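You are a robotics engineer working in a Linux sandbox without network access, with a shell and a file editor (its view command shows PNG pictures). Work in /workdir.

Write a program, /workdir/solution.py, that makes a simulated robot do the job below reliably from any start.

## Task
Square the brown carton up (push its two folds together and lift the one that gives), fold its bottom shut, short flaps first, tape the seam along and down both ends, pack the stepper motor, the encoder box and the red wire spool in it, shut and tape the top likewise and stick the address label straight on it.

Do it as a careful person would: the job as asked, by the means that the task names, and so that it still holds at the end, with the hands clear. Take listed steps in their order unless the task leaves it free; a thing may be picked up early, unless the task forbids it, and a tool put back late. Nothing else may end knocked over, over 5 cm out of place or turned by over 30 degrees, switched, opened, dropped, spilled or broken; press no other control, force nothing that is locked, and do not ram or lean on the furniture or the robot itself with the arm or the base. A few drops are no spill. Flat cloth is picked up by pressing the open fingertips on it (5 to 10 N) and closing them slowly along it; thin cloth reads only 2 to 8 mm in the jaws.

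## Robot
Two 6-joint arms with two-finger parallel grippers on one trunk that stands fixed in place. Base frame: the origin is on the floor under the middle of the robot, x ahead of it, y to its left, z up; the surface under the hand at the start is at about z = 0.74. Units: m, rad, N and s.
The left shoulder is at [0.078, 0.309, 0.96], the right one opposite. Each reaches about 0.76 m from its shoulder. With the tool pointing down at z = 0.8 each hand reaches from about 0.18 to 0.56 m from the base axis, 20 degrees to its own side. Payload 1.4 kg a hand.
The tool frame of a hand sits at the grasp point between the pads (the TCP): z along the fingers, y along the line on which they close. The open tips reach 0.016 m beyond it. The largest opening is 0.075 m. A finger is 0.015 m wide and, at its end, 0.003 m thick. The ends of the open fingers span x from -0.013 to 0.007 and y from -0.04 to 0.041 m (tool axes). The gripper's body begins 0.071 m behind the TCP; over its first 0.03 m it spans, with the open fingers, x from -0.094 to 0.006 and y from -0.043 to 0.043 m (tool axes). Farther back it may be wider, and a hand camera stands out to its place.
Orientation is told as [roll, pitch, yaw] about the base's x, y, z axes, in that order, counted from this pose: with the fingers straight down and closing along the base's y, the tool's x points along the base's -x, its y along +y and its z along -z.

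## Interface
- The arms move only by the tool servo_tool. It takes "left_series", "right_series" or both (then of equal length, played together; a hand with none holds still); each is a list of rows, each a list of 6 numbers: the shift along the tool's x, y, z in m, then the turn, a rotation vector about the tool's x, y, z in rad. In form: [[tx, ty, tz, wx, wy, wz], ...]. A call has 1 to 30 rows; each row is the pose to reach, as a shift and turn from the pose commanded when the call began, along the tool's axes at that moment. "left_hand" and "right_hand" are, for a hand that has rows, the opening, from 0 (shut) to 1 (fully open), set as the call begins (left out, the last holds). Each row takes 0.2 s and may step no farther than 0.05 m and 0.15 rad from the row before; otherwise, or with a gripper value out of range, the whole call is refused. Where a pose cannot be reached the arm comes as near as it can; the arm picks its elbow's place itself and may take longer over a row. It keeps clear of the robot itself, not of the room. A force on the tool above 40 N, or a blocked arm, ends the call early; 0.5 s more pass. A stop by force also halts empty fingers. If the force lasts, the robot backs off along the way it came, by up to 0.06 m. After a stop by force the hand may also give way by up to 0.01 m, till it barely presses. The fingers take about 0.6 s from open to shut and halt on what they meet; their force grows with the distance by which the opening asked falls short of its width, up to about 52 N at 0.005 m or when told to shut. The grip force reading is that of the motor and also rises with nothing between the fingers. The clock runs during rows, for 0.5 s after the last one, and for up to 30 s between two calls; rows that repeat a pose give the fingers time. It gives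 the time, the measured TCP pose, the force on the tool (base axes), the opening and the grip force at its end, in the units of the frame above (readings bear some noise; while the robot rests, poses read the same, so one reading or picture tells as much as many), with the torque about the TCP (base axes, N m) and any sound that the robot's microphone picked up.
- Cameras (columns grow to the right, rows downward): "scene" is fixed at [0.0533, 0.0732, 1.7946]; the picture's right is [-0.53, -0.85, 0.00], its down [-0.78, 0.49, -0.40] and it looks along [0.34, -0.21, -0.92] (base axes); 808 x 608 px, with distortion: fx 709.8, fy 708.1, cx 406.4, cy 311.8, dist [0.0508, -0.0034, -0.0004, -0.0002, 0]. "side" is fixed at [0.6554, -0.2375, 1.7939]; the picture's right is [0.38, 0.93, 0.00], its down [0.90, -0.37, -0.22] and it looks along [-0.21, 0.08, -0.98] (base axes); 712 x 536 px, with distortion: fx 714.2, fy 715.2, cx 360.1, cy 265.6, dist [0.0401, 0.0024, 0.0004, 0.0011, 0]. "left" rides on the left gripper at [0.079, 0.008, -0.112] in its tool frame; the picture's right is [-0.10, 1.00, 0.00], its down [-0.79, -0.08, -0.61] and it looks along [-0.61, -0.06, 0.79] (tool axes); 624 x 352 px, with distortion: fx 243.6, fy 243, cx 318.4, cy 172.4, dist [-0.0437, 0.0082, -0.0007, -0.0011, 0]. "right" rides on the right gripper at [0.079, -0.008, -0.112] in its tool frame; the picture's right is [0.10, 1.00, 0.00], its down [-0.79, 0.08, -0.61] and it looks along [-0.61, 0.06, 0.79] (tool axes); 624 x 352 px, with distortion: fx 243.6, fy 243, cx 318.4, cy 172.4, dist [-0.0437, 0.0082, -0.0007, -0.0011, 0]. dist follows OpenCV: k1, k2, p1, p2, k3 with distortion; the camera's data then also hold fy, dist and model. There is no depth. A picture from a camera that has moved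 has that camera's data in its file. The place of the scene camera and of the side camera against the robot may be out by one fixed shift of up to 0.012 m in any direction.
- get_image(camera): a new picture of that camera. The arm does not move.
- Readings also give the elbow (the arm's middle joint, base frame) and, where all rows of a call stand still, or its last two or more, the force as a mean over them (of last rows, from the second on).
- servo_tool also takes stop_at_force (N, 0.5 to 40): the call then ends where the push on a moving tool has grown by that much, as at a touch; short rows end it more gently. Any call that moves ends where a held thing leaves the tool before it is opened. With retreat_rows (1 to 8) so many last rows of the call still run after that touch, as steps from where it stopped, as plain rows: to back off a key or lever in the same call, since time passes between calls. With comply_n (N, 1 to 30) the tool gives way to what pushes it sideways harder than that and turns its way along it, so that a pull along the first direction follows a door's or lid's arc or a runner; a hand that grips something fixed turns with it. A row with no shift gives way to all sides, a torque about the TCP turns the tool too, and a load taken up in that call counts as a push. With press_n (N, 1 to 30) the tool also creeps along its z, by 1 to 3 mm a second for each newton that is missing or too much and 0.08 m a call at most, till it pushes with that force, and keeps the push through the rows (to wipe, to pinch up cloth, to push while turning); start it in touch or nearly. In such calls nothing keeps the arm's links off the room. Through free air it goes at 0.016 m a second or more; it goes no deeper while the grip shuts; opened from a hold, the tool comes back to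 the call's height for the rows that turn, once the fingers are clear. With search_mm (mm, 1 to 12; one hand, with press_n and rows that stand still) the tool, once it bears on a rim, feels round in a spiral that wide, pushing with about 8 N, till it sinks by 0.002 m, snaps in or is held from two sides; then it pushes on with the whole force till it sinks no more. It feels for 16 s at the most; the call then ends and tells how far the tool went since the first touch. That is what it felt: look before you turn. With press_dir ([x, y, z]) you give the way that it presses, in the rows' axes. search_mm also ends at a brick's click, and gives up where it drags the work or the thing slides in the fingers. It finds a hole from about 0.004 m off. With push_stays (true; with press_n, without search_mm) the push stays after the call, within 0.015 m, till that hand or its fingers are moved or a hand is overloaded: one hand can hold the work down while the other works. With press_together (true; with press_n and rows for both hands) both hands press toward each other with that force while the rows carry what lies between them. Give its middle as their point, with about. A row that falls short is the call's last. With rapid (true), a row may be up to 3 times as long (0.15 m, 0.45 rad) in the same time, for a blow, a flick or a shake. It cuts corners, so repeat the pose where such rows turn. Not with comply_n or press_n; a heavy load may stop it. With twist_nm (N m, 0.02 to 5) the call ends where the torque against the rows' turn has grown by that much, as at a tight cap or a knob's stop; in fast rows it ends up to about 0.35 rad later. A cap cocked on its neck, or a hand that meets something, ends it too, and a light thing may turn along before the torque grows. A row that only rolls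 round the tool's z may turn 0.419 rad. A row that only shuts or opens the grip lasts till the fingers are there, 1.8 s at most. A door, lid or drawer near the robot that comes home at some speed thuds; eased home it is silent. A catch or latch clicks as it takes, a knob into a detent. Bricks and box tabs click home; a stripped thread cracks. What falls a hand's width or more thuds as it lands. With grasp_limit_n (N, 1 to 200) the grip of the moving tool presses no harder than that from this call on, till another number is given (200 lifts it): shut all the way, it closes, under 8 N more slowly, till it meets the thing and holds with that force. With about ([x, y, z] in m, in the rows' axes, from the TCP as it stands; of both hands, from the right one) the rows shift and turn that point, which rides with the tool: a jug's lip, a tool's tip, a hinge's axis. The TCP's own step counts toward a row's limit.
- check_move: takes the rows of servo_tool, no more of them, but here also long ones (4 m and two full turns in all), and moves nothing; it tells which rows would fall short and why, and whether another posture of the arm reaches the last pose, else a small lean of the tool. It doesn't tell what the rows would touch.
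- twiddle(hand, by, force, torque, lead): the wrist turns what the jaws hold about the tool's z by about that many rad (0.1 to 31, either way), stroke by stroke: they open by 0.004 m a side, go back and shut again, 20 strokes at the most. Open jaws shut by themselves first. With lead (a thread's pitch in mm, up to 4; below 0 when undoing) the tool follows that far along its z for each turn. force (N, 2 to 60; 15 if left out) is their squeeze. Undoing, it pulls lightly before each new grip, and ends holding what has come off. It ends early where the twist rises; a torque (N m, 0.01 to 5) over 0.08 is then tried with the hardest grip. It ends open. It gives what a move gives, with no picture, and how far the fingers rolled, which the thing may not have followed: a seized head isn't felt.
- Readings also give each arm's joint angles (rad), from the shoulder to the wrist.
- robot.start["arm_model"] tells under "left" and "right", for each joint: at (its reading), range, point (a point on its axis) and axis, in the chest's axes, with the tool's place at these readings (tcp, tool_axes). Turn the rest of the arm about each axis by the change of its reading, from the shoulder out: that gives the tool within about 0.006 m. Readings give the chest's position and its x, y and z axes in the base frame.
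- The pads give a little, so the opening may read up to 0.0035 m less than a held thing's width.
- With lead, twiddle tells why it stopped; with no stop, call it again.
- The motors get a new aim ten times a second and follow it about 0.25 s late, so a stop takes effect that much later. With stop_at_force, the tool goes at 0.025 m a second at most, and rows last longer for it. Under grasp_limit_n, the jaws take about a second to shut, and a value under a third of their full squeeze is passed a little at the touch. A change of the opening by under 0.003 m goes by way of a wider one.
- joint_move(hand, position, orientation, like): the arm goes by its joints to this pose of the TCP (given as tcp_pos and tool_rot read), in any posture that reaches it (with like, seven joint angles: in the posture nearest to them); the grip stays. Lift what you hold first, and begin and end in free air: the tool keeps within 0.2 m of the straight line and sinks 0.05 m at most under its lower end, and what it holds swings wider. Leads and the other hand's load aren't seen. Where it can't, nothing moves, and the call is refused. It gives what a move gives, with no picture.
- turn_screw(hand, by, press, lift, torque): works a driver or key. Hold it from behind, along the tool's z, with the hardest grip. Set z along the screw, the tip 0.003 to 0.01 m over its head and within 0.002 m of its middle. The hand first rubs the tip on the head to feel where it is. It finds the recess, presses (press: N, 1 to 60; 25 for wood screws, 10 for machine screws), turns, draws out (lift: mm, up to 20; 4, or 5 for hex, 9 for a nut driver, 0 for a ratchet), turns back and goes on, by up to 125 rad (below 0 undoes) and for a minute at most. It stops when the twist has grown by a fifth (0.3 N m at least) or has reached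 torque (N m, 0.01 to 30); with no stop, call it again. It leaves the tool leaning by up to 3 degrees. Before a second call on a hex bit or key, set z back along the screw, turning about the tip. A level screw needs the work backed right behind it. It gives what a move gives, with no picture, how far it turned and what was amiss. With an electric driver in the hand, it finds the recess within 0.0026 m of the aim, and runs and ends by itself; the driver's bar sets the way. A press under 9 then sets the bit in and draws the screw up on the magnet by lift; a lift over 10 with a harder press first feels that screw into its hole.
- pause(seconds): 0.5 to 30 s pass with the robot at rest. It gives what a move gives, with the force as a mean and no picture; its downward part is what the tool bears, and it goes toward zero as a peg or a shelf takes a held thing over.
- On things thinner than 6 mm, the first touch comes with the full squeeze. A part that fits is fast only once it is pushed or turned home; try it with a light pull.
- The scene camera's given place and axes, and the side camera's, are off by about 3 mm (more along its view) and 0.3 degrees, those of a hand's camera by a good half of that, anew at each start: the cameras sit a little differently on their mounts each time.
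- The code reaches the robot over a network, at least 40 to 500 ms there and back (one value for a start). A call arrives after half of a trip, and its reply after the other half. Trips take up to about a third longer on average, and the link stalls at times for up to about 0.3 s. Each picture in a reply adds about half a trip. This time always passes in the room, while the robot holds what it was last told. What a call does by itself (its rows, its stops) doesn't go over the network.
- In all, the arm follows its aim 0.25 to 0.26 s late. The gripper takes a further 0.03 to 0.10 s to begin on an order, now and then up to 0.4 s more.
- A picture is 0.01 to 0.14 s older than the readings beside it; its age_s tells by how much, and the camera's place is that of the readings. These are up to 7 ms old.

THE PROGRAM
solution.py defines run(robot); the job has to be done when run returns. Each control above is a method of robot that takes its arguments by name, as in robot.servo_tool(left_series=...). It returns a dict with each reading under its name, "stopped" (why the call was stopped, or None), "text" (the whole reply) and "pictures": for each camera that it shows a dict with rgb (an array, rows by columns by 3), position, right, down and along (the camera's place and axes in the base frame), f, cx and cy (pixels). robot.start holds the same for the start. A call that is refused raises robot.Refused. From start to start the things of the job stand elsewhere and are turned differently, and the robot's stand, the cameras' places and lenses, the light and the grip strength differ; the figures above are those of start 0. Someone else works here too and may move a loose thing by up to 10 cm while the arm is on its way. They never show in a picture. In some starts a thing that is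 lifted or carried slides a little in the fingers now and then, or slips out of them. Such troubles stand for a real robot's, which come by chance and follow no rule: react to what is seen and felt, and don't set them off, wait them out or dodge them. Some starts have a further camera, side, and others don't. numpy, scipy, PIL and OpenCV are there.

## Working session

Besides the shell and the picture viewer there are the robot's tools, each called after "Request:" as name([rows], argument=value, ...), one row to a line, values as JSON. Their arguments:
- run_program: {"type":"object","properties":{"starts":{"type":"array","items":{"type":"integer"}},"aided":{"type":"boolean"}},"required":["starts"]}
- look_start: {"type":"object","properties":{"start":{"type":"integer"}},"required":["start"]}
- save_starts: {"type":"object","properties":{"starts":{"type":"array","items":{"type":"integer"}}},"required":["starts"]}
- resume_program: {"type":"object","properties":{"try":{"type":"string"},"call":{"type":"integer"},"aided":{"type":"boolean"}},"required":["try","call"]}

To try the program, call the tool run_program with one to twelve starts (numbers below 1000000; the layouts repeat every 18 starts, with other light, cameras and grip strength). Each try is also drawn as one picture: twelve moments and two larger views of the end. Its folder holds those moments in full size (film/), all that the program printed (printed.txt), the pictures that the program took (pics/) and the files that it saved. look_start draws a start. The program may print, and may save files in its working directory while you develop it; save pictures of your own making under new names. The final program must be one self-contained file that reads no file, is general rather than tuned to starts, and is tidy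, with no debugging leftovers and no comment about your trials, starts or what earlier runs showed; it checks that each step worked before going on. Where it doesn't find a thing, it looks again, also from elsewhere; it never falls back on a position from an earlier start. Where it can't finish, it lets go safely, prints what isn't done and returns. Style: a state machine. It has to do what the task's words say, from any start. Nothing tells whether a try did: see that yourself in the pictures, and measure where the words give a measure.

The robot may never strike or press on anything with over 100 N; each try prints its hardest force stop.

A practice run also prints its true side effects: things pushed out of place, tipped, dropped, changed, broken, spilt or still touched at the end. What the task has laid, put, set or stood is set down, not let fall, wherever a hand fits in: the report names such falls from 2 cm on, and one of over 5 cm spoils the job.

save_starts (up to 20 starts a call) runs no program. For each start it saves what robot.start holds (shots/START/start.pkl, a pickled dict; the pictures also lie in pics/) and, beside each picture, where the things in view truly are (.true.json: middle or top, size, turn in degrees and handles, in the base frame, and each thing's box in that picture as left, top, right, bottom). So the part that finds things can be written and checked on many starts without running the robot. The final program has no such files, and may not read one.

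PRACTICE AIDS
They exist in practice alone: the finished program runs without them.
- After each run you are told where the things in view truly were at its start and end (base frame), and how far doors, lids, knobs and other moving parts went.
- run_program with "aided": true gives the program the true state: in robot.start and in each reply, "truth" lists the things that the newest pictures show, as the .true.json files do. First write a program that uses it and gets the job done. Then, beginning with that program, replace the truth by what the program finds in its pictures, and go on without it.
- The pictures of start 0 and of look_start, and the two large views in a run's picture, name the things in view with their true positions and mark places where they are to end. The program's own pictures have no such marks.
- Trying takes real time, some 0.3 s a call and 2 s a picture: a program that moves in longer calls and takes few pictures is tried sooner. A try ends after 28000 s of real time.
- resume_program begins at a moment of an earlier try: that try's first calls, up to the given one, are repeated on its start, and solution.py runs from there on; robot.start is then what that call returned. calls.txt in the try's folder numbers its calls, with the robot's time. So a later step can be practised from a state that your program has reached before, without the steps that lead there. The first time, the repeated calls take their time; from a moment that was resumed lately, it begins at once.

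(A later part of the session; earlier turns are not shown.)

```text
truly, at the start (base frame, m): brown carton middle [0.468, -0.158, 0.742], turned -98.0 degrees; stepper motor middle [0.332, 0.115, 0.77], turned 41.0 degrees; brown carton inside top [0.429, -0.152, 0.823], turned -98.0 degrees; encoder box middle [0.535, 0.058, 0.762], turned -140.0 degrees; red wire spool middle [0.627, -0.021, 0.759], turned -4.0 degrees; address label middle [0.625, 0.092, 0.815], turned -88.0 degrees; brown carton front bottom flap middle [0.382, -0.146, 0.742], turned to 0.0 degrees (shut 90.0, open 0.0); brown carton left bottom flap middle [0.39, -0.117, 0.748], turned to 0.0 degrees (shut 90.0, open 0.0); brown carton back bottom flap middle [0.361, -0.304, 0.751], turned to 0.0 degrees (shut 90.0, open 0.0); brown carton right bottom flap middle [0.36, -0.335, 0.745], turned to -0.0 degrees (shut 90.0, open 0.0); brown carton left wall middle [0.472, -0.128, 0.748], turned to 2.0 degrees (shut 90.0, open 0.0); brown carton back wall middle [0.446, -0.316, 0.751], turned to 178.0 degrees (shut 90.0, open 0.0); brown carton left top flap middle [0.554, -0.139, 0.748], turned to 0.0 degrees (shut 90.0, open 0.0); brown carton front top flap middle [0.554, -0.169, 0.742], turned to 0.0 degrees (shut 90.0, open 0.0); brown carton back top flap middle [0.532, -0.328, 0.751], turned to 0.0 degrees (shut 90.0, open 0.0); red tape gun middle [0.494, -0.561, 0.769], turned 10.0 degrees
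truly, at the end (base frame, m): brown carton middle [0.497, -0.105, 0.787], turned -55.0 degrees; stepper motor middle [0.392, -0.091, 0.777], turned 115.0 degrees; brown carton inside top [0.429, -0.151, 0.748], turned -55.0 degrees; encoder box middle [0.455, -0.21, 0.77], turned -46.0 degrees; red wire spool middle [0.424, -0.139, 0.765], turned -8.0 degrees; address label middle [0.442, -0.109, 0.835], turned -146.0 degrees; red tape gun middle [0.511, -0.57, 0.769], turned 21.0 degrees; brown carton back wall middle [0.362, -0.198, 0.787], turned to 90.2 degrees (shut 90.0, open 0.0); brown carton back top flap middle [0.396, -0.175, 0.833], turned to 90.0 degrees (shut 90.0, open 0.0); brown carton right top flap middle [0.47, -0.21, 0.829], turned to 89.9 degrees (shut 90.0, open 0.0); brown carton right wall middle [0.493, -0.244, 0.787], turned to 89.8 degrees (shut 90.0, open 0.0); brown carton back bottom flap middle [0.396, -0.175, 0.742], turned to 90.0 degrees (shut 90.0, open 0.0); brown carton front top flap middle [0.463, -0.128, 0.833], turned to 90.2 degrees (shut 90.0, open 0.0)
truly, parts that move: brown carton front bottom flap turns from 90 (shut) to 0 (open) degrees: 0 at the start, 0 to 90.3 on the way, 90 at the end; brown carton left bottom flap turns from 90 (shut) to 0 (open) degrees: 0 at the start, 0 to 132.9 on the way, 89.7 at the end; brown carton back bottom flap turns from 90 (shut) to 0 (open) degrees: 0 at the start, -1.5 to 90.3 on the way, 90 at the end; brown carton right bottom flap turns from 90 (shut) to 0 (open) degrees: -0 at the start, -0 to 137.5 on the way, 89.7 at the end; brown carton left wall turns from 90 (shut) to 0 (open) degrees: 2 at the start, 2 to 135 on the way, 89.8 at the end; brown carton back wall turns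 from 90 (shut) to 0 (open) degrees: 178 at the start, 45 to 178 on the way, 90.2 at the end; brown carton left top flap turns from 90 (shut) to 0 (open) degrees: 0 at the start, -77.7 to 115.3 on the way, 89.9 at the end; brown carton front top flap turns from 90 (shut) to 0 (open) degrees: 0 at the start, -4.8 to 90.3 on the way, 90.2 at the end

start 115: the program ran to its end; ended at 1106 s after 520 calls; force stops 1, the hardest at 40 N; side effects: none; picture: runs/051_start115/film.png
truly, at the start (base frame, m): brown carton middle [0.463, -0.17, 0.742], turned -53.0 degrees; stepper motor middle [0.362, 0.009, 0.77], turned -91.0 degrees; brown carton inside top [0.431, -0.194, 0.823], turned -53.0 degrees; encoder box middle [0.448, 0.041, 0.762], turned 127.0 degrees; red wire spool middle [0.569, 0.056, 0.759], turned -63.0 degrees; address label middle [0.615, -0.08, 0.815], turned -86.0 degrees; brown carton left bottom flap middle [0.379, -0.196, 0.748], turned to 0.0 degrees (shut 90.0, open 0.0); brown carton front bottom flap middle [0.394, -0.222, 0.742], turned to 0.0 degrees (shut 90.0, open 0.0); brown carton left wall middle [0.445, -0.146, 0.748], turned to 2.0 degrees (shut 90.0, open 0.0); brown carton back bottom flap middle [0.49, -0.35, 0.751], turned to 0.0 degrees (shut 90.0, open 0.0); brown carton right bottom flap middle [0.511, -0.372, 0.745], turned to -0.0 degrees (shut 90.0, open 0.0); brown carton left top flap middle [0.511, -0.097, 0.748], turned to 0.0 degrees (shut 90.0, open 0.0); brown carton back wall middle [0.559, -0.298, 0.751], turned to 178.0 degrees (shut 90.0, open 0.0); brown carton front top flap middle [0.532, -0.118, 0.742], turned to 0.0 degrees (shut 90.0, open 0.0); brown carton right wall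 middle [0.577, -0.322, 0.745], turned to 2.0 degrees (shut 90.0, open 0.0); brown carton back top flap middle [0.628, -0.246, 0.751], turned to 0.0 degrees (shut 90.0, open 0.0)
truly, at the end (base frame, m): brown carton middle [0.473, -0.189, 0.787], turned -57.0 degrees; stepper motor middle [0.364, -0.17, 0.777], turned 114.0 degrees; brown carton inside top [0.405, -0.234, 0.748], turned -57.0 degrees; encoder box middle [0.439, -0.294, 0.77], turned 134.0 degrees; red wire spool middle [0.403, -0.232, 0.764], turned -28.0 degrees; address label middle [0.424, -0.197, 0.835], turned -149.0 degrees; brown carton back top flap middle [0.373, -0.261, 0.833], turned to 90.0 degrees (shut 90.0, open 0.0); brown carton back wall middle [0.339, -0.283, 0.787], turned to 91.8 degrees (shut 90.0, open 0.0); brown carton right top flap middle [0.445, -0.296, 0.829], turned to 89.9 degrees (shut 90.0, open 0.0); brown carton right wall middle [0.468, -0.33, 0.787], turned to 88.2 degrees (shut 90.0, open 0.0); brown carton back bottom flap middle [0.373, -0.261, 0.742], turned to 90.0 degrees (shut 90.0, open 0.0); brown carton right bottom flap middle [0.445, -0.296, 0.745], turned to 89.7 degrees (shut 90.0, open 0.0); red tape gun middle [0.508, -0.621, 0.769], turned 17.0 degrees; brown carton front top flap middle [0.439, -0.212, 0.833], turned to 90.2 degrees (shut 90.0, open 0.0); brown carton left top flap middle [0.368, -0.176, 0.829], turned to 89.9 degrees (shut 90.0, open 0.0); brown carton left wall middle [0.344, -0.143, 0.787], turned to 88.2 degrees (shut 90.0, open 0.0)
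truly, parts that move: brown carton left bottom flap turns from 90 (shut) to 0 (open) degrees: 0 at the start, 0 to 129.8 on the way, 89.7 at the end; brown carton front bottom flap turns from 90 (shut) to 0 (open) degrees: 0 at the start, -1.5 to 90.3 on the way, 90 at the end; brown carton left wall turns from 90 (shut) to 0 (open) degrees: 2 at the start, 2 to 135 on the way, 88.2 at the end; brown carton back bottom flap turns from 90 (shut) to 0 (open) degrees: 0 at the start, -1.5 to 90.3 on the way, 90 at the end; brown carton right bottom flap turns from 90 (shut) to 0 (open) degrees: -0 at the start, -0 to 135 on the way, 89.7 at the end; brown carton left top flap turns from 90 (shut) to 0 (open) degrees: 0 at the start, -76.7 to 118.7 on the way, 89.9 at the end; brown carton back wall turns from 90 (shut) to 0 (open) degrees: 178 at the start, 45 to 178 on the way, 91.8 at the end; brown carton front top flap turns from 90 (shut) to 0 (open) degrees: 0 at the start, -3.3 to 90.3 on the way, 90.2 at the end

start 118: the program ran to its end; ended at 942 s after 454 calls; force stops 1, the hardest at 40 N; side effects: none; picture: runs/051_start118/film.png
truly, at the start (base frame, m): brown carton middle [0.45, -0.11, 0.742], turned -90.0 degrees; stepper motor middle [0.615, 0.005, 0.77], turned -65.0 degrees; brown carton inside top [0.41, -0.11, 0.823], turned -90.0 degrees; encoder box middle [0.308, 0.22, 0.762], turned 65.0 degrees; red wire spool middle [0.505, 0.165, 0.759], turned 92.0 degrees; address label middle [0.575, 0.145, 0.815], turned -90.0 degrees; brown carton left bottom flap middle [0.368, -0.08, 0.748], turned to 0.0 degrees (shut 90.0, open 0.0); brown carton front bottom flap middle [0.364, -0.11, 0.742], turned to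 0.0 degrees (shut 90.0, open 0.0); brown carton back bottom flap middle [0.364, -0.27, 0.751], turned to 0.0 degrees (shut 90.0, open 0.0); brown carton left wall middle [0.45, -0.08, 0.748], turned to 2.0 degrees (shut 90.0, open 0.0); brown carton right bottom flap middle [0.368, -0.3, 0.745], turned to -0.0 degrees (shut 90.0, open 0.0); brown carton back wall middle [0.45, -0.27, 0.751], turned to 178.0 degrees (shut 90.0, open 0.0); brown carton right wall middle [0.45, -0.3, 0.745], turned to 2.0 degrees (shut 90.0, open 0.0); brown carton left top flap middle [0.532, -0.08, 0.748], turned to 0.0 degrees (shut 90.0, open 0.0); brown carton front top flap middle [0.536, -0.11, 0.742], turned to 0.0 degrees (shut 90.0, open 0.0); brown carton back top flap middle [0.536, -0.27, 0.751], turned to 0.0 degrees (shut 90.0, open 0.0)
truly, at the end (base frame, m): brown carton middle [0.499, -0.111, 0.787], turned -55.0 degrees; stepper motor middle [0.389, -0.095, 0.777], turned -66.0 degrees; brown carton inside top [0.432, -0.158, 0.748], turned -55.0 degrees; encoder box middle [0.463, -0.215, 0.77], turned -45.0 degrees; red wire spool middle [0.427, -0.151, 0.764], turned 139.0 degrees; address label middle [0.449, -0.115, 0.835], turned -145.0 degrees; red tape gun middle [0.513, -0.514, 0.769], turned 24.0 degrees; brown carton back wall middle [0.365, -0.205, 0.787], turned to 90.2 degrees (shut 90.0, open 0.0); brown carton back top flap middle [0.398, -0.181, 0.833], turned to 90.0 degrees (shut 90.0, open 0.0); brown carton right top flap middle [0.473, -0.216, 0.829], turned to 89.9 degrees (shut 90.0, open 0.0); brown carton right wall middle [0.496, -0.25, 0.787], turned to 89.8 degrees (shut 90.0, open 0.0); brown carton back bottom flap middle [0.398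, -0.181, 0.742], turned to 90.0 degrees (shut 90.0, open 0.0); brown carton front top flap middle [0.466, -0.134, 0.833], turned to 90.2 degrees (shut 90.0, open 0.0); brown carton left top flap middle [0.392, -0.099, 0.829], turned to 89.9 degrees (shut 90.0, open 0.0)
truly, parts that move: brown carton left bottom flap turns from 90 (shut) to 0 (open) degrees: 0 at the start, 0 to 134.1 on the way, 89.7 at the end; brown carton front bottom flap turns from 90 (shut) to 0 (open) degrees: 0 at the start, 0 to 90.3 on the way, 90 at the end; brown carton back bottom flap turns from 90 (shut) to 0 (open) degrees: 0 at the start, 0 to 90.3 on the way, 90 at the end; brown carton left wall turns from 90 (shut) to 0 (open) degrees: 2 at the start, 2 to 135 on the way, 89.8 at the end; brown carton right bottom flap turns from 90 (shut) to 0 (open) degrees: -0 at the start, -0 to 140.6 on the way, 89.7 at the end; brown carton back wall turns from 90 (shut) to 0 (open) degrees: 178 at the start, 45 to 178 on the way, 90.2 at the end; brown carton right wall turns from 90 (shut) to 0 (open) degrees: 2 at the start, 2 to 135 on the way, 89.8 at the end; brown carton left top flap turns from 90 (shut) to 0 (open) degrees: 0 at the start, -79.8 to 118 on the way, 89.9 at the end

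start 120: the program ran to its end; ended at 1235 s after 530 calls; force stops 0; side effects: spare stepper was dropped, not set down; picture: runs/051_start120/film.png
truly, at the start (base frame, m): brown carton middle [0.402, -0.271, 0.742], turned -92.0 degrees; stepper motor middle [0.625, -0.117, 0.77], turned -54.0 degrees; brown carton inside top [0.363, -0.27, 0.823], turned -92.0 degrees; encoder box middle [0.34, 0.026, 0.762], turned -14.0 degrees; red wire spool middle [0.429, -0.054, 0.759], turned 79.0 degrees; address label middle [0.569, 0.0, 0.815], turned -69.0 degrees; brown carton front bottom flap middle [0.316, -0.268, 0.742], turned to 0.0 degrees (shut 90.0, open 0.0); brown carton left bottom flap middle [0.321, -0.238, 0.748], turned to 0.0 degrees (shut 90.0, open 0.0); brown carton back bottom flap middle [0.311, -0.428, 0.751], turned to 0.0 degrees (shut 90.0, open 0.0); brown carton left wall middle [0.403, -0.241, 0.748], turned to 2.0 degrees (shut 90.0, open 0.0); brown carton back wall middle [0.397, -0.431, 0.751], turned to 178.0 degrees (shut 90.0, open 0.0); brown carton left top flap middle [0.486, -0.243, 0.748], turned to 0.0 degrees (shut 90.0, open 0.0); brown carton front top flap middle [0.489, -0.274, 0.742], turned to 0.0 degrees (shut 90.0, open 0.0); brown carton back top flap middle [0.483, -0.433, 0.751], turned to 0.0 degrees (shut 90.0, open 0.0); red tape gun middle [0.494, -0.661, 0.769], turned 10.0 degrees
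truly, at the end (base frame, m): brown carton middle [0.499, -0.151, 0.787], turned -92.0 degrees; stepper motor middle [0.542, -0.226, 0.761], turned -86.0 degrees; brown carton inside top [0.417, -0.148, 0.748], turned -92.0 degrees; encoder box middle [0.317, 0.048, 0.762], turned -60.0 degrees; red wire spool middle [0.386, 0.084, 0.759], turned -126.0 degrees; address label middle [0.569, 0.0, 0.815], turned -69.0 degrees; brown carton right top flap middle [0.413, -0.289, 0.86], turned to -40.9 degrees (shut 90.0, open 0.0); brown carton right wall middle [0.413, -0.263, 0.788], turned to 87.6 degrees (shut 90.0, open 0.0); brown carton back top flap middle [0.336, -0.151, 0.874], turned to 0.7 degrees (shut 90.0, open 0.0); brown carton right bottom flap middle [0.413, -0.222, 0.746], turned to 89.7 degrees (shut 90.0, open 0.0); red tape gun middle [0.525, -0.667, 0.769], turned 15.0 degrees; brown carton back wall middle [0.336, -0.151, 0.788], turned to 92.4 degrees (shut 90.0, open 0.0); brown carton front top flap middle [0.499, -0.151, 0.874], turned to 0.2 degrees (shut 90.0, open 0.0); brown carton back bottom flap middle [0.376, -0.152, 0.742], turned to 89.8 degrees (shut 90.0, open 0.0)
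truly, parts that move: brown carton front bottom flap turns from 90 (shut) to 0 (open) degrees: 0 at the start, 0 to 90.3 on the way, 89.9 at the end; brown carton left bottom flap turns from 90 (shut) to 0 (open) degrees: 0 at the start, 0 to 130.7 on the way, 89.7 at the end; brown carton back bottom flap turns from 90 (shut) to 0 (open) degrees: 0 at the start, 0 to 90.3 on the way, 89.8 at the end; brown carton left wall turns from 90 (shut) to 0 (open) degrees: 2 at the start, 2 to 135 on the way, 87.6 at the end; brown carton back wall turns from 90 (shut) to 0 (open) degrees: 178 at the start, 45 to 178 on the way, 92.4 at the end; brown carton left top flap turns from 90 (shut) to 0 (open) degrees: 0 at the start, -75.1 to 0.1 on the way, -37.3 at the end; brown carton front top flap turns from 90 (shut) to 0 (open) degrees: 0 at the start, -3.4 to 9.7 on the way, 0.2 at the end; brown carton back top flap turns from 90 (shut) to 0 (open) degrees: 0 at the start, 0 to 5.4 on the way, 0.7 at the end

start 123: the program ran to its end; ended at 1134 s after 466 calls; force stops 0; side effects: none; picture: runs/051_start123/film.png
truly, at the start (base frame, m): brown carton middle [0.423, -0.207, 0.742], turned -78.0 degrees; stepper motor middle [0.668, -0.087, 0.77], turned 89.0 degrees; brown carton inside top [0.384, -0.215, 0.823], turned -78.0 degrees; encoder box middle [0.528, -0.014, 0.762], turned -158.0 degrees; red wire spool middle [0.417, 0.067, 0.759], turned -119.0 degrees; address label middle [0.631, 0.049, 0.815], turned -76.0 degrees; brown carton left bottom flap middle [0.336, -0.194, 0.748], turned to 0.0 degrees (shut 90.0, open 0.0); brown carton front bottom flap middle [0.339, -0.224, 0.742], turned to 0.0 degrees (shut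 90.0, open 0.0); brown carton back bottom flap middle [0.371, -0.381, 0.751], turned to 0.0 degrees (shut 90.0, open 0.0); brown carton left wall middle [0.417, -0.177, 0.748], turned to 2.0 degrees (shut 90.0, open 0.0); brown carton right bottom flap middle [0.381, -0.409, 0.745], turned to -0.0 degrees (shut 90.0, open 0.0); brown carton back wall middle [0.456, -0.363, 0.751], turned to 178.0 degrees (shut 90.0, open 0.0); brown carton right wall middle [0.462, -0.393, 0.745], turned to 2.0 degrees (shut 90.0, open 0.0); brown carton left top flap middle [0.498, -0.16, 0.748], turned to 0.0 degrees (shut 90.0, open 0.0); brown carton front top flap middle [0.508, -0.189, 0.742], turned to 0.0 degrees (shut 90.0, open 0.0); brown carton back top flap middle [0.54, -0.345, 0.751], turned to 0.0 degrees (shut 90.0, open 0.0)
truly, at the end (base frame, m): brown carton middle [0.5, -0.107, 0.787], turned -54.0 degrees; stepper motor middle [0.393, -0.094, 0.777], turned 116.0 degrees; brown carton inside top [0.434, -0.154, 0.748], turned -54.0 degrees; encoder box middle [0.465, -0.212, 0.77], turned 134.0 degrees; red wire spool middle [0.43, -0.148, 0.764], turned -27.0 degrees; address label middle [0.448, -0.115, 0.835], turned -149.0 degrees; brown carton back wall middle [0.37, -0.206, 0.787], turned to 91.5 degrees (shut 90.0, open 0.0); brown carton back top flap middle [0.403, -0.182, 0.833], turned to 90.0 degrees (shut 90.0, open 0.0); brown carton right top flap middle [0.476, -0.214, 0.829], turned to 90.0 degrees (shut 90.0, open 0.0); brown carton right wall middle [0.5, -0.247, 0.787], turned to 88.5 degrees (shut 90.0, open 0.0); red tape gun middle [0.562, -0.616, 0.769], turned 20.0 degrees; brown carton back bottom flap middle [0.403, -0.182, 0.742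], turned to 90.0 degrees (shut 90.0, open 0.0); brown carton front top flap middle [0.467, -0.13, 0.833], turned to 90.2 degrees (shut 90.0, open 0.0); brown carton left top flap middle [0.394, -0.098, 0.829], turned to 90.0 degrees (shut 90.0, open 0.0)
truly, parts that move: brown carton left bottom flap turns from 90 (shut) to 0 (open) degrees: 0 at the start, 0 to 132.3 on the way, 89.7 at the end; brown carton front bottom flap turns from 90 (shut) to 0 (open) degrees: 0 at the start, 0 to 90.3 on the way, 90 at the end; brown carton back bottom flap turns from 90 (shut) to 0 (open) degrees: 0 at the start, 0 to 90.3 on the way, 90 at the end; brown carton left wall turns from 90 (shut) to 0 (open) degrees: 2 at the start, 2 to 135 on the way, 88.5 at the end; brown carton right bottom flap turns from 90 (shut) to 0 (open) degrees: -0 at the start, -0 to 137.5 on the way, 89.7 at the end; brown carton back wall turns from 90 (shut) to 0 (open) degrees: 178 at the start, 45 to 178 on the way, 91.5 at the end; brown carton right wall turns from 90 (shut) to 0 (open) degrees: 2 at the start, 2 to 135 on the way, 88.5 at the end; brown carton left top flap turns from 90 (shut) to 0 (open) degrees: 0 at the start, -74.7 to 117.1 on the way, 90 at the end

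start 125: the program ran to its end; ended at 1225 s after 603 calls; force stops 0; side effects: none; picture: runs/051_start125/film.png
truly, at the start (base frame, m): brown carton middle [0.433, -0.271, 0.742], turned -92.0 degrees; stepper motor middle [0.468, -0.033, 0.77], turned 161.0 degrees; brown carton inside top [0.393, -0.269, 0.823], turned -92.0 degrees; encoder box middle [0.378, -0.033, 0.762], turned 1.0 degrees; red wire spool middle [0.334, -0.102, 0.759], turned -93.0 degrees; address label middle [0.565, 0.02, 0.815], turned -101.0 degrees; brown carton left bottom flap middle [0.352, -0.238, 0.748], turned to 0.0 degrees (shut 90.0, open 0.0); brown carton front bottom flap middle [0.347, -0.268, 0.742], turned to 0.0 degrees (shut 90.0, open 0.0); brown carton back bottom flap middle [0.341, -0.428, 0.751], turned to 0.0 degrees (shut 90.0, open 0.0); brown carton left wall middle [0.434, -0.241, 0.748], turned to 2.0 degrees (shut 90.0, open 0.0); brown carton right bottom flap middle [0.344, -0.458, 0.745], turned to -0.0 degrees (shut 90.0, open 0.0); brown carton back wall middle [0.427, -0.431, 0.751], turned to 178.0 degrees (shut 90.0, open 0.0); brown carton right wall middle [0.426, -0.461, 0.745], turned to 2.0 degrees (shut 90.0, open 0.0); brown carton left top flap middle [0.516, -0.244, 0.748], turned to 0.0 degrees (shut 90.0, open 0.0); brown carton front top flap middle [0.519, -0.274, 0.742], turned to 0.0 degrees (shut 90.0, open 0.0); brown carton back top flap middle [0.514, -0.434, 0.751], turned to 0.0 degrees (shut 90.0, open 0.0)
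truly, at the end (base frame, m): brown carton middle [0.503, -0.106, 0.787], turned -55.0 degrees; stepper motor middle [0.38, -0.096, 0.777], turned -146.0 degrees; brown carton inside top [0.436, -0.153, 0.748], turned -55.0 degrees; encoder box middle [0.467, -0.214, 0.77], turned -45.0 degrees; red wire spool middle [0.432, -0.149, 0.764], turned 26.0 degrees; address label middle [0.452, -0.113, 0.835], turned -148.0 degrees; red tape gun middle [0.462, -0.669, 0.769], turned 12.0 degrees; brown carton back wall middle [0.372, -0.203, 0.787], turned to 91.8 degrees (shut 90.0, open 0.0); brown carton back top flap middle [0.405, -0.18, 0.833], turned to 90.0 degrees (shut 90.0, open 0.0); brown carton right top flap middle [0.477, -0.214, 0.829], turned to 89.9 degrees (shut 90.0, open 0.0); brown carton right wall middle [0.501, -0.247, 0.787], turned to 88.2 degrees (shut 90.0, open 0.0); brown carton back bottom flap middle [0.405, -0.18, 0.742], turned to 90.0 degrees (shut 90.0, open 0.0)
truly, parts that move: brown carton left bottom flap turns from 90 (shut) to 0 (open) degrees: 0 at the start, 0 to 127.9 on the way, 89.7 at the end; brown carton front bottom flap turns from 90 (shut) to 0 (open) degrees: 0 at the start, 0 to 90.3 on the way, 90 at the end; brown carton back bottom flap turns from 90 (shut) to 0 (open) degrees: 0 at the start, 0 to 90.3 on the way, 90 at the end; brown carton left wall turns from 90 (shut) to 0 (open) degrees: 2 at the start, 2 to 135 on the way, 88.2 at the end; brown carton right bottom flap turns from 90 (shut) to 0 (open) degrees: -0 at the start, -0.1 to 136.6 on the way, 89.7 at the end; brown carton back wall turns from 90 (shut) to 0 (open) degrees: 178 at the start, 45 to 178 on the way, 91.8 at the end; brown carton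 right wall turns from 90 (shut) to 0 (open) degrees: 2 at the start, 2 to 135 on the way, 88.2 at the end; brown carton left top flap turns from 90 (shut) to 0 (open) degrees: 0 at the start, -78.7 to 118.4 on the way, 89.9 at the end
```

```bash
cd /workdir; for s in 109 110 120; do echo "=== $s"; grep "RECOVER\|STOPPED\|NOTE\|: the\|: a \|: no \|taped\|inside\|paper\|Not done\|Error\|TROUBLE\|drawing" runs/051_start$s/log.txt | cut -c1-220 | tail -40; done
```

```text
=== 109
#198 NOTE heard: snap
#198 taped [(2, 0), (8, 0), (3, 0)] 52 |l 386,-59,912 lag 1,21,-89 F 0,0,16 |r 282,34,1032 lag 10,-21,13 F -2,3,-5 |=
pack: the stepper motor is no longer where it was seen
#250 RECOVER |r 301,196,837 lag 0,-2,-6 F 1,1,1 |C466,-158,787 y-89 t90 bb:90 fb:90 lb:89 lt:-37 rb:89 
pack: the red wire spool was not gripped
#312 RECOVER |r 562,53,807 lag 1,0,4 F 8,4,-1 |=
#371 inside 0.000 -45,26,-7 |l 267,-94,988 lag 1,-3,-4 F 1,0,2 |r 395,-141,954 lag 0,4,3 F -1,1,0 |C469,-159,787 y-91 t90 bb:90 fb:90 lb:89 lt:-38 rt:-41 rw:89 
#452 NOTE heard: snap
#452 taped [(3, 0), (7, 0), (4, 0)] 52 |l 394,-55,834 lag -7,25,-80 F 1,0,16 |r 295,39,952 lag 9,-22,11 F -1,8,-6 |=
take_label: the label feeder is not to be seen
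#514 RECOVER |l 444,70,873 lag 1,-2,1 F 7,-6,1 |bb:90 bt:90 fb:90 ft:90 lb:89 lt:89 rt:89 
take_label: the label feeder is not to be seen
#528 RECOVER |l 421,98,874 lag 1,-1,2 F -2,2,-1 |C459,-121,787 y-60 t90 bb:90 bt:90 fb:90 ft:90 lb:89 lt:89 rt:89 
take_label: the label feeder is not to be seen
#542 RECOVER |l 422,97,873 lag 0,-1,2 F 3,-3,-1 |C459,-121,787 y-60 t90 bb:90 bt:90 fb:90 ft:90 lb:89 lt:89 rt:89 
take_label: the label feeder is not to be seen
#556 RECOVER |l 420,98,874 lag 2,-1,2 F 3,-2,1 |C459,-121,787 y-60 t90 bb:90 bt:90 fb:90 ft:90 lb:89 lt:89 rt:89 
take_label: the label feeder is not to be seen
#570 RECOVER |l 421,98,874 lag 1,-1,2 F -5,5,-2 |C459,-121,787 y-60 t90 bb:90 bt:90 fb:90 ft:90 lb:89 lt:89 rt:89 
take_label: the label feeder is not to be seen
#584 RECOVER |l 421,98,873 lag 1,-2,3 F 2,-1,0 |C459,-121,787 y-60 t90 bb:90 bt:90 fb:90 ft:90 lb:89 lt:89 rt:89 
TOO MUCH TROUBLE
=== 110
drawing back: a move ended early: out of reach
#364 NOTE right hand out of reach, approached as far as the arm can: row 2 (row 2: the arm would meet the robot's body; short by 0.005 m and 0.0 rad)
drawing back: a move ended early: out of reach
#383 inside 0.112 30,7,-7 |l 344,-145,956 lag 1,1,4 F -7,8,-4 |r 340,-249,954 lag 2,0,1 F -2,0,-1 |C514,-156,787 y-89 t90 bb:90 lb:89 lt:-39 rb:89 rt:-41 rw:89 
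pack: the red wire spool is not to be seen
#383 RECOVER |l 344,-145,956 lag 1,1,4 F -7,8,-4 |r 340,-249,954 lag 2,0,1 F -2,0,-1 |=
drawing back: no free way for the arm
drawing back: no free way for the arm
drawing back: no free way for the arm
#404 inside 0.131 30,7,-7 |l 344,-146,957 lag 1,1,3 F 8,-7,1 |r 327,-291,970 lag 1,-1,2 F 1,0,0 |C514,-156,787 y-89 t90 bb:90 lb:89 lt:-39 rb:89 rt:-41 rw:89 
pack: the red wire spool is not to be seen
#404 RECOVER |l 344,-146,957 lag 1,1,3 F 8,-7,1 |r 327,-291,970 lag 1,-1,2 F 1,0,0 |=
drawing back: no free way for the arm
drawing back: no free way for the arm
drawing back: no free way for the arm
#425 inside 0.118 30,7,-7 |l 346,-145,957 lag -1,0,2 F -5,6,-3 |r 354,-312,969 lag 1,0,2 F 2,-1,0 |C514,-156,787 y-89 t90 bb:90 lb:89 lt:-39 rb:89 rt:-41 rw:89 
pack: the red wire spool is not to be seen
#425 RECOVER |l 346,-145,957 lag -1,0,2 F -5,6,-3 |r 354,-312,969 lag 1,0,2 F 2,-1,0 |=
drawing back: no free way for the arm
drawing back: no free way for the arm
drawing back: no free way for the arm
#446 inside 0.102 29,7,-7 |l 344,-145,954 lag 0,1,5 F 4,-4,2 |r 354,-312,970 lag 1,0,1 F 0,0,0 |C514,-156,787 y-89 t90 bb:90 lb:89 lt:-39 rb:89 rt:-41 rw:89 
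pack: the red wire spool is not to be seen
#446 RECOVER |l 344,-145,954 lag 0,1,5 F 4,-4,2 |r 354,-312,970 lag 1,0,1 F 0,0,0 |=
drawing back: no free way for the arm
drawing back: no free way for the arm
drawing back: no free way for the arm
#467 inside 0.115 29,7,-7 |l 345,-142,954 lag -1,-2,5 F -7,7,-3 |r 355,-313,970 lag 0,1,1 F 1,-2,-1 |C514,-156,787 y-89 t90 bb:90 lb:89 lt:-39 rb:89 rt:-41 rw:89 
pack: the red wire spool is not to be seen
#467 RECOVER |l 345,-142,954 lag -1,-2,5 F -7,7,-3 |r 355,-313,970 lag 0,1,1 F 1,-2,-1 |=
drawing back: no free way for the arm
drawing back: no free way for the arm
drawing back: no free way for the arm
#488 inside 0.119 29,6,-7 |l 343,-143,953 lag 1,-1,6 F 1,0,0 |r 354,-311,969 lag 0,-1,2 F 1,0,-1 |C514,-156,787 y-89 t90 bb:90 lb:89 lt:-39 rb:89 rt:-41 rw:89 
pack: the red wire spool is not to be seen
#488 RECOVER |l 343,-143,953 lag 1,-1,6 F 1,0,0 |r 354,-311,969 lag 0,-1,2 F 1,0,-1 |=
drawing back: no free way for the arm
drawing back: no free way for the arm
drawing back: no free way for the arm
TOO MUCH TROUBLE
=== 120
#288 NOTE heard: snap
#288 taped [(2, 0), (8, 0), (3, 0)] 52 |l 425,-54,915 lag -11,22,-86 F 0,0,16 |r 309,33,1041 lag 11,-20,15 F -3,2,-6 |=
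#347 STOPPED in row 10 (right hand): the held thing left the tool; 
#347 NOTE heard: thud
pack: a move ended early: stopped in row 10 (right hand): the held thing left the tool; the commanded pose is now the measured one
#347 RECOVER |r 556,-152,965 lag 0,0,-1 F -5,0,-2 |C474,-157,787 y-93 t90 fb:90 lb:89 lt:-37 rb:89 rt:-41 rw:87 
pack: the stepper motor was not gripped
#385 RECOVER |r 556,-220,839 lag -1,0,2 F 7,1,-1 |=
pack: the stepper motor was not gripped
#411 RECOVER |r 554,-226,836 lag 3,-1,5 F -5,-1,-2 |C509,-149,787 y-91 t90 bb:90 fb:90 lb:89 rb:89 rt:-41 rw:87 
pack: the stepper motor was not gripped
#437 RECOVER |r 580,-222,845 lag -1,0,2 F 12,1,0 |C511,-149,787 y-91 t90 bb:89 fb:90 lb:89 rb:89 rt:-41 rw:87 
#461 STOPPED in row 1 (right hand): the held thing left the tool; t
pack: the stepper motor was not gripped
#464 RECOVER |r 555,-219,834 lag 3,0,11 F 13,3,0 |C511,-148,787 y-91 t90 bb:89 fb:90 lb:89 rb:89 rt:-41 rw:87 
pack: the stepper motor was not gripped
#492 RECOVER |r 562,-230,840 lag 1,0,2 F 14,1,0 |=
pack: the stepper motor was not gripped
#518 RECOVER |r 569,-234,844 lag 0,-1,3 F 12,1,0 |C499,-151,787 y-92 t90 bb:89 fb:89 lb:89 rb:89 rt:-40 rw:87 
#526 NOTE left hand out of reach, approached as far as the arm can: row 14 (row 14: the arm would meet the other arm; short by 0.004 m and 0.035 rad)
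pack: a move ended early: out of reach
#526 RECOVER |l 493,-128,873 lag 1,-5,-1 F -7,12,-1 |r 356,-267,948 lag -1,0,0 F -2,0,-1 |C499,-151,787 y-92 t90 bb:89 fb:89 lb:89 lt:-37 rt:-40 rw:87 
TOO MUCH TROUBLE
```

```bash
cd /workdir; wc -l src/*.py
```

```text
   167 src/base0.py
   148 src/bot.py
    76 src/carton.py
   119 src/dev.py
   235 src/find.py
  1118 src/job.py
   212 src/kin.py
   121 src/plan.py
   251 src/see.py
  2447 total
```

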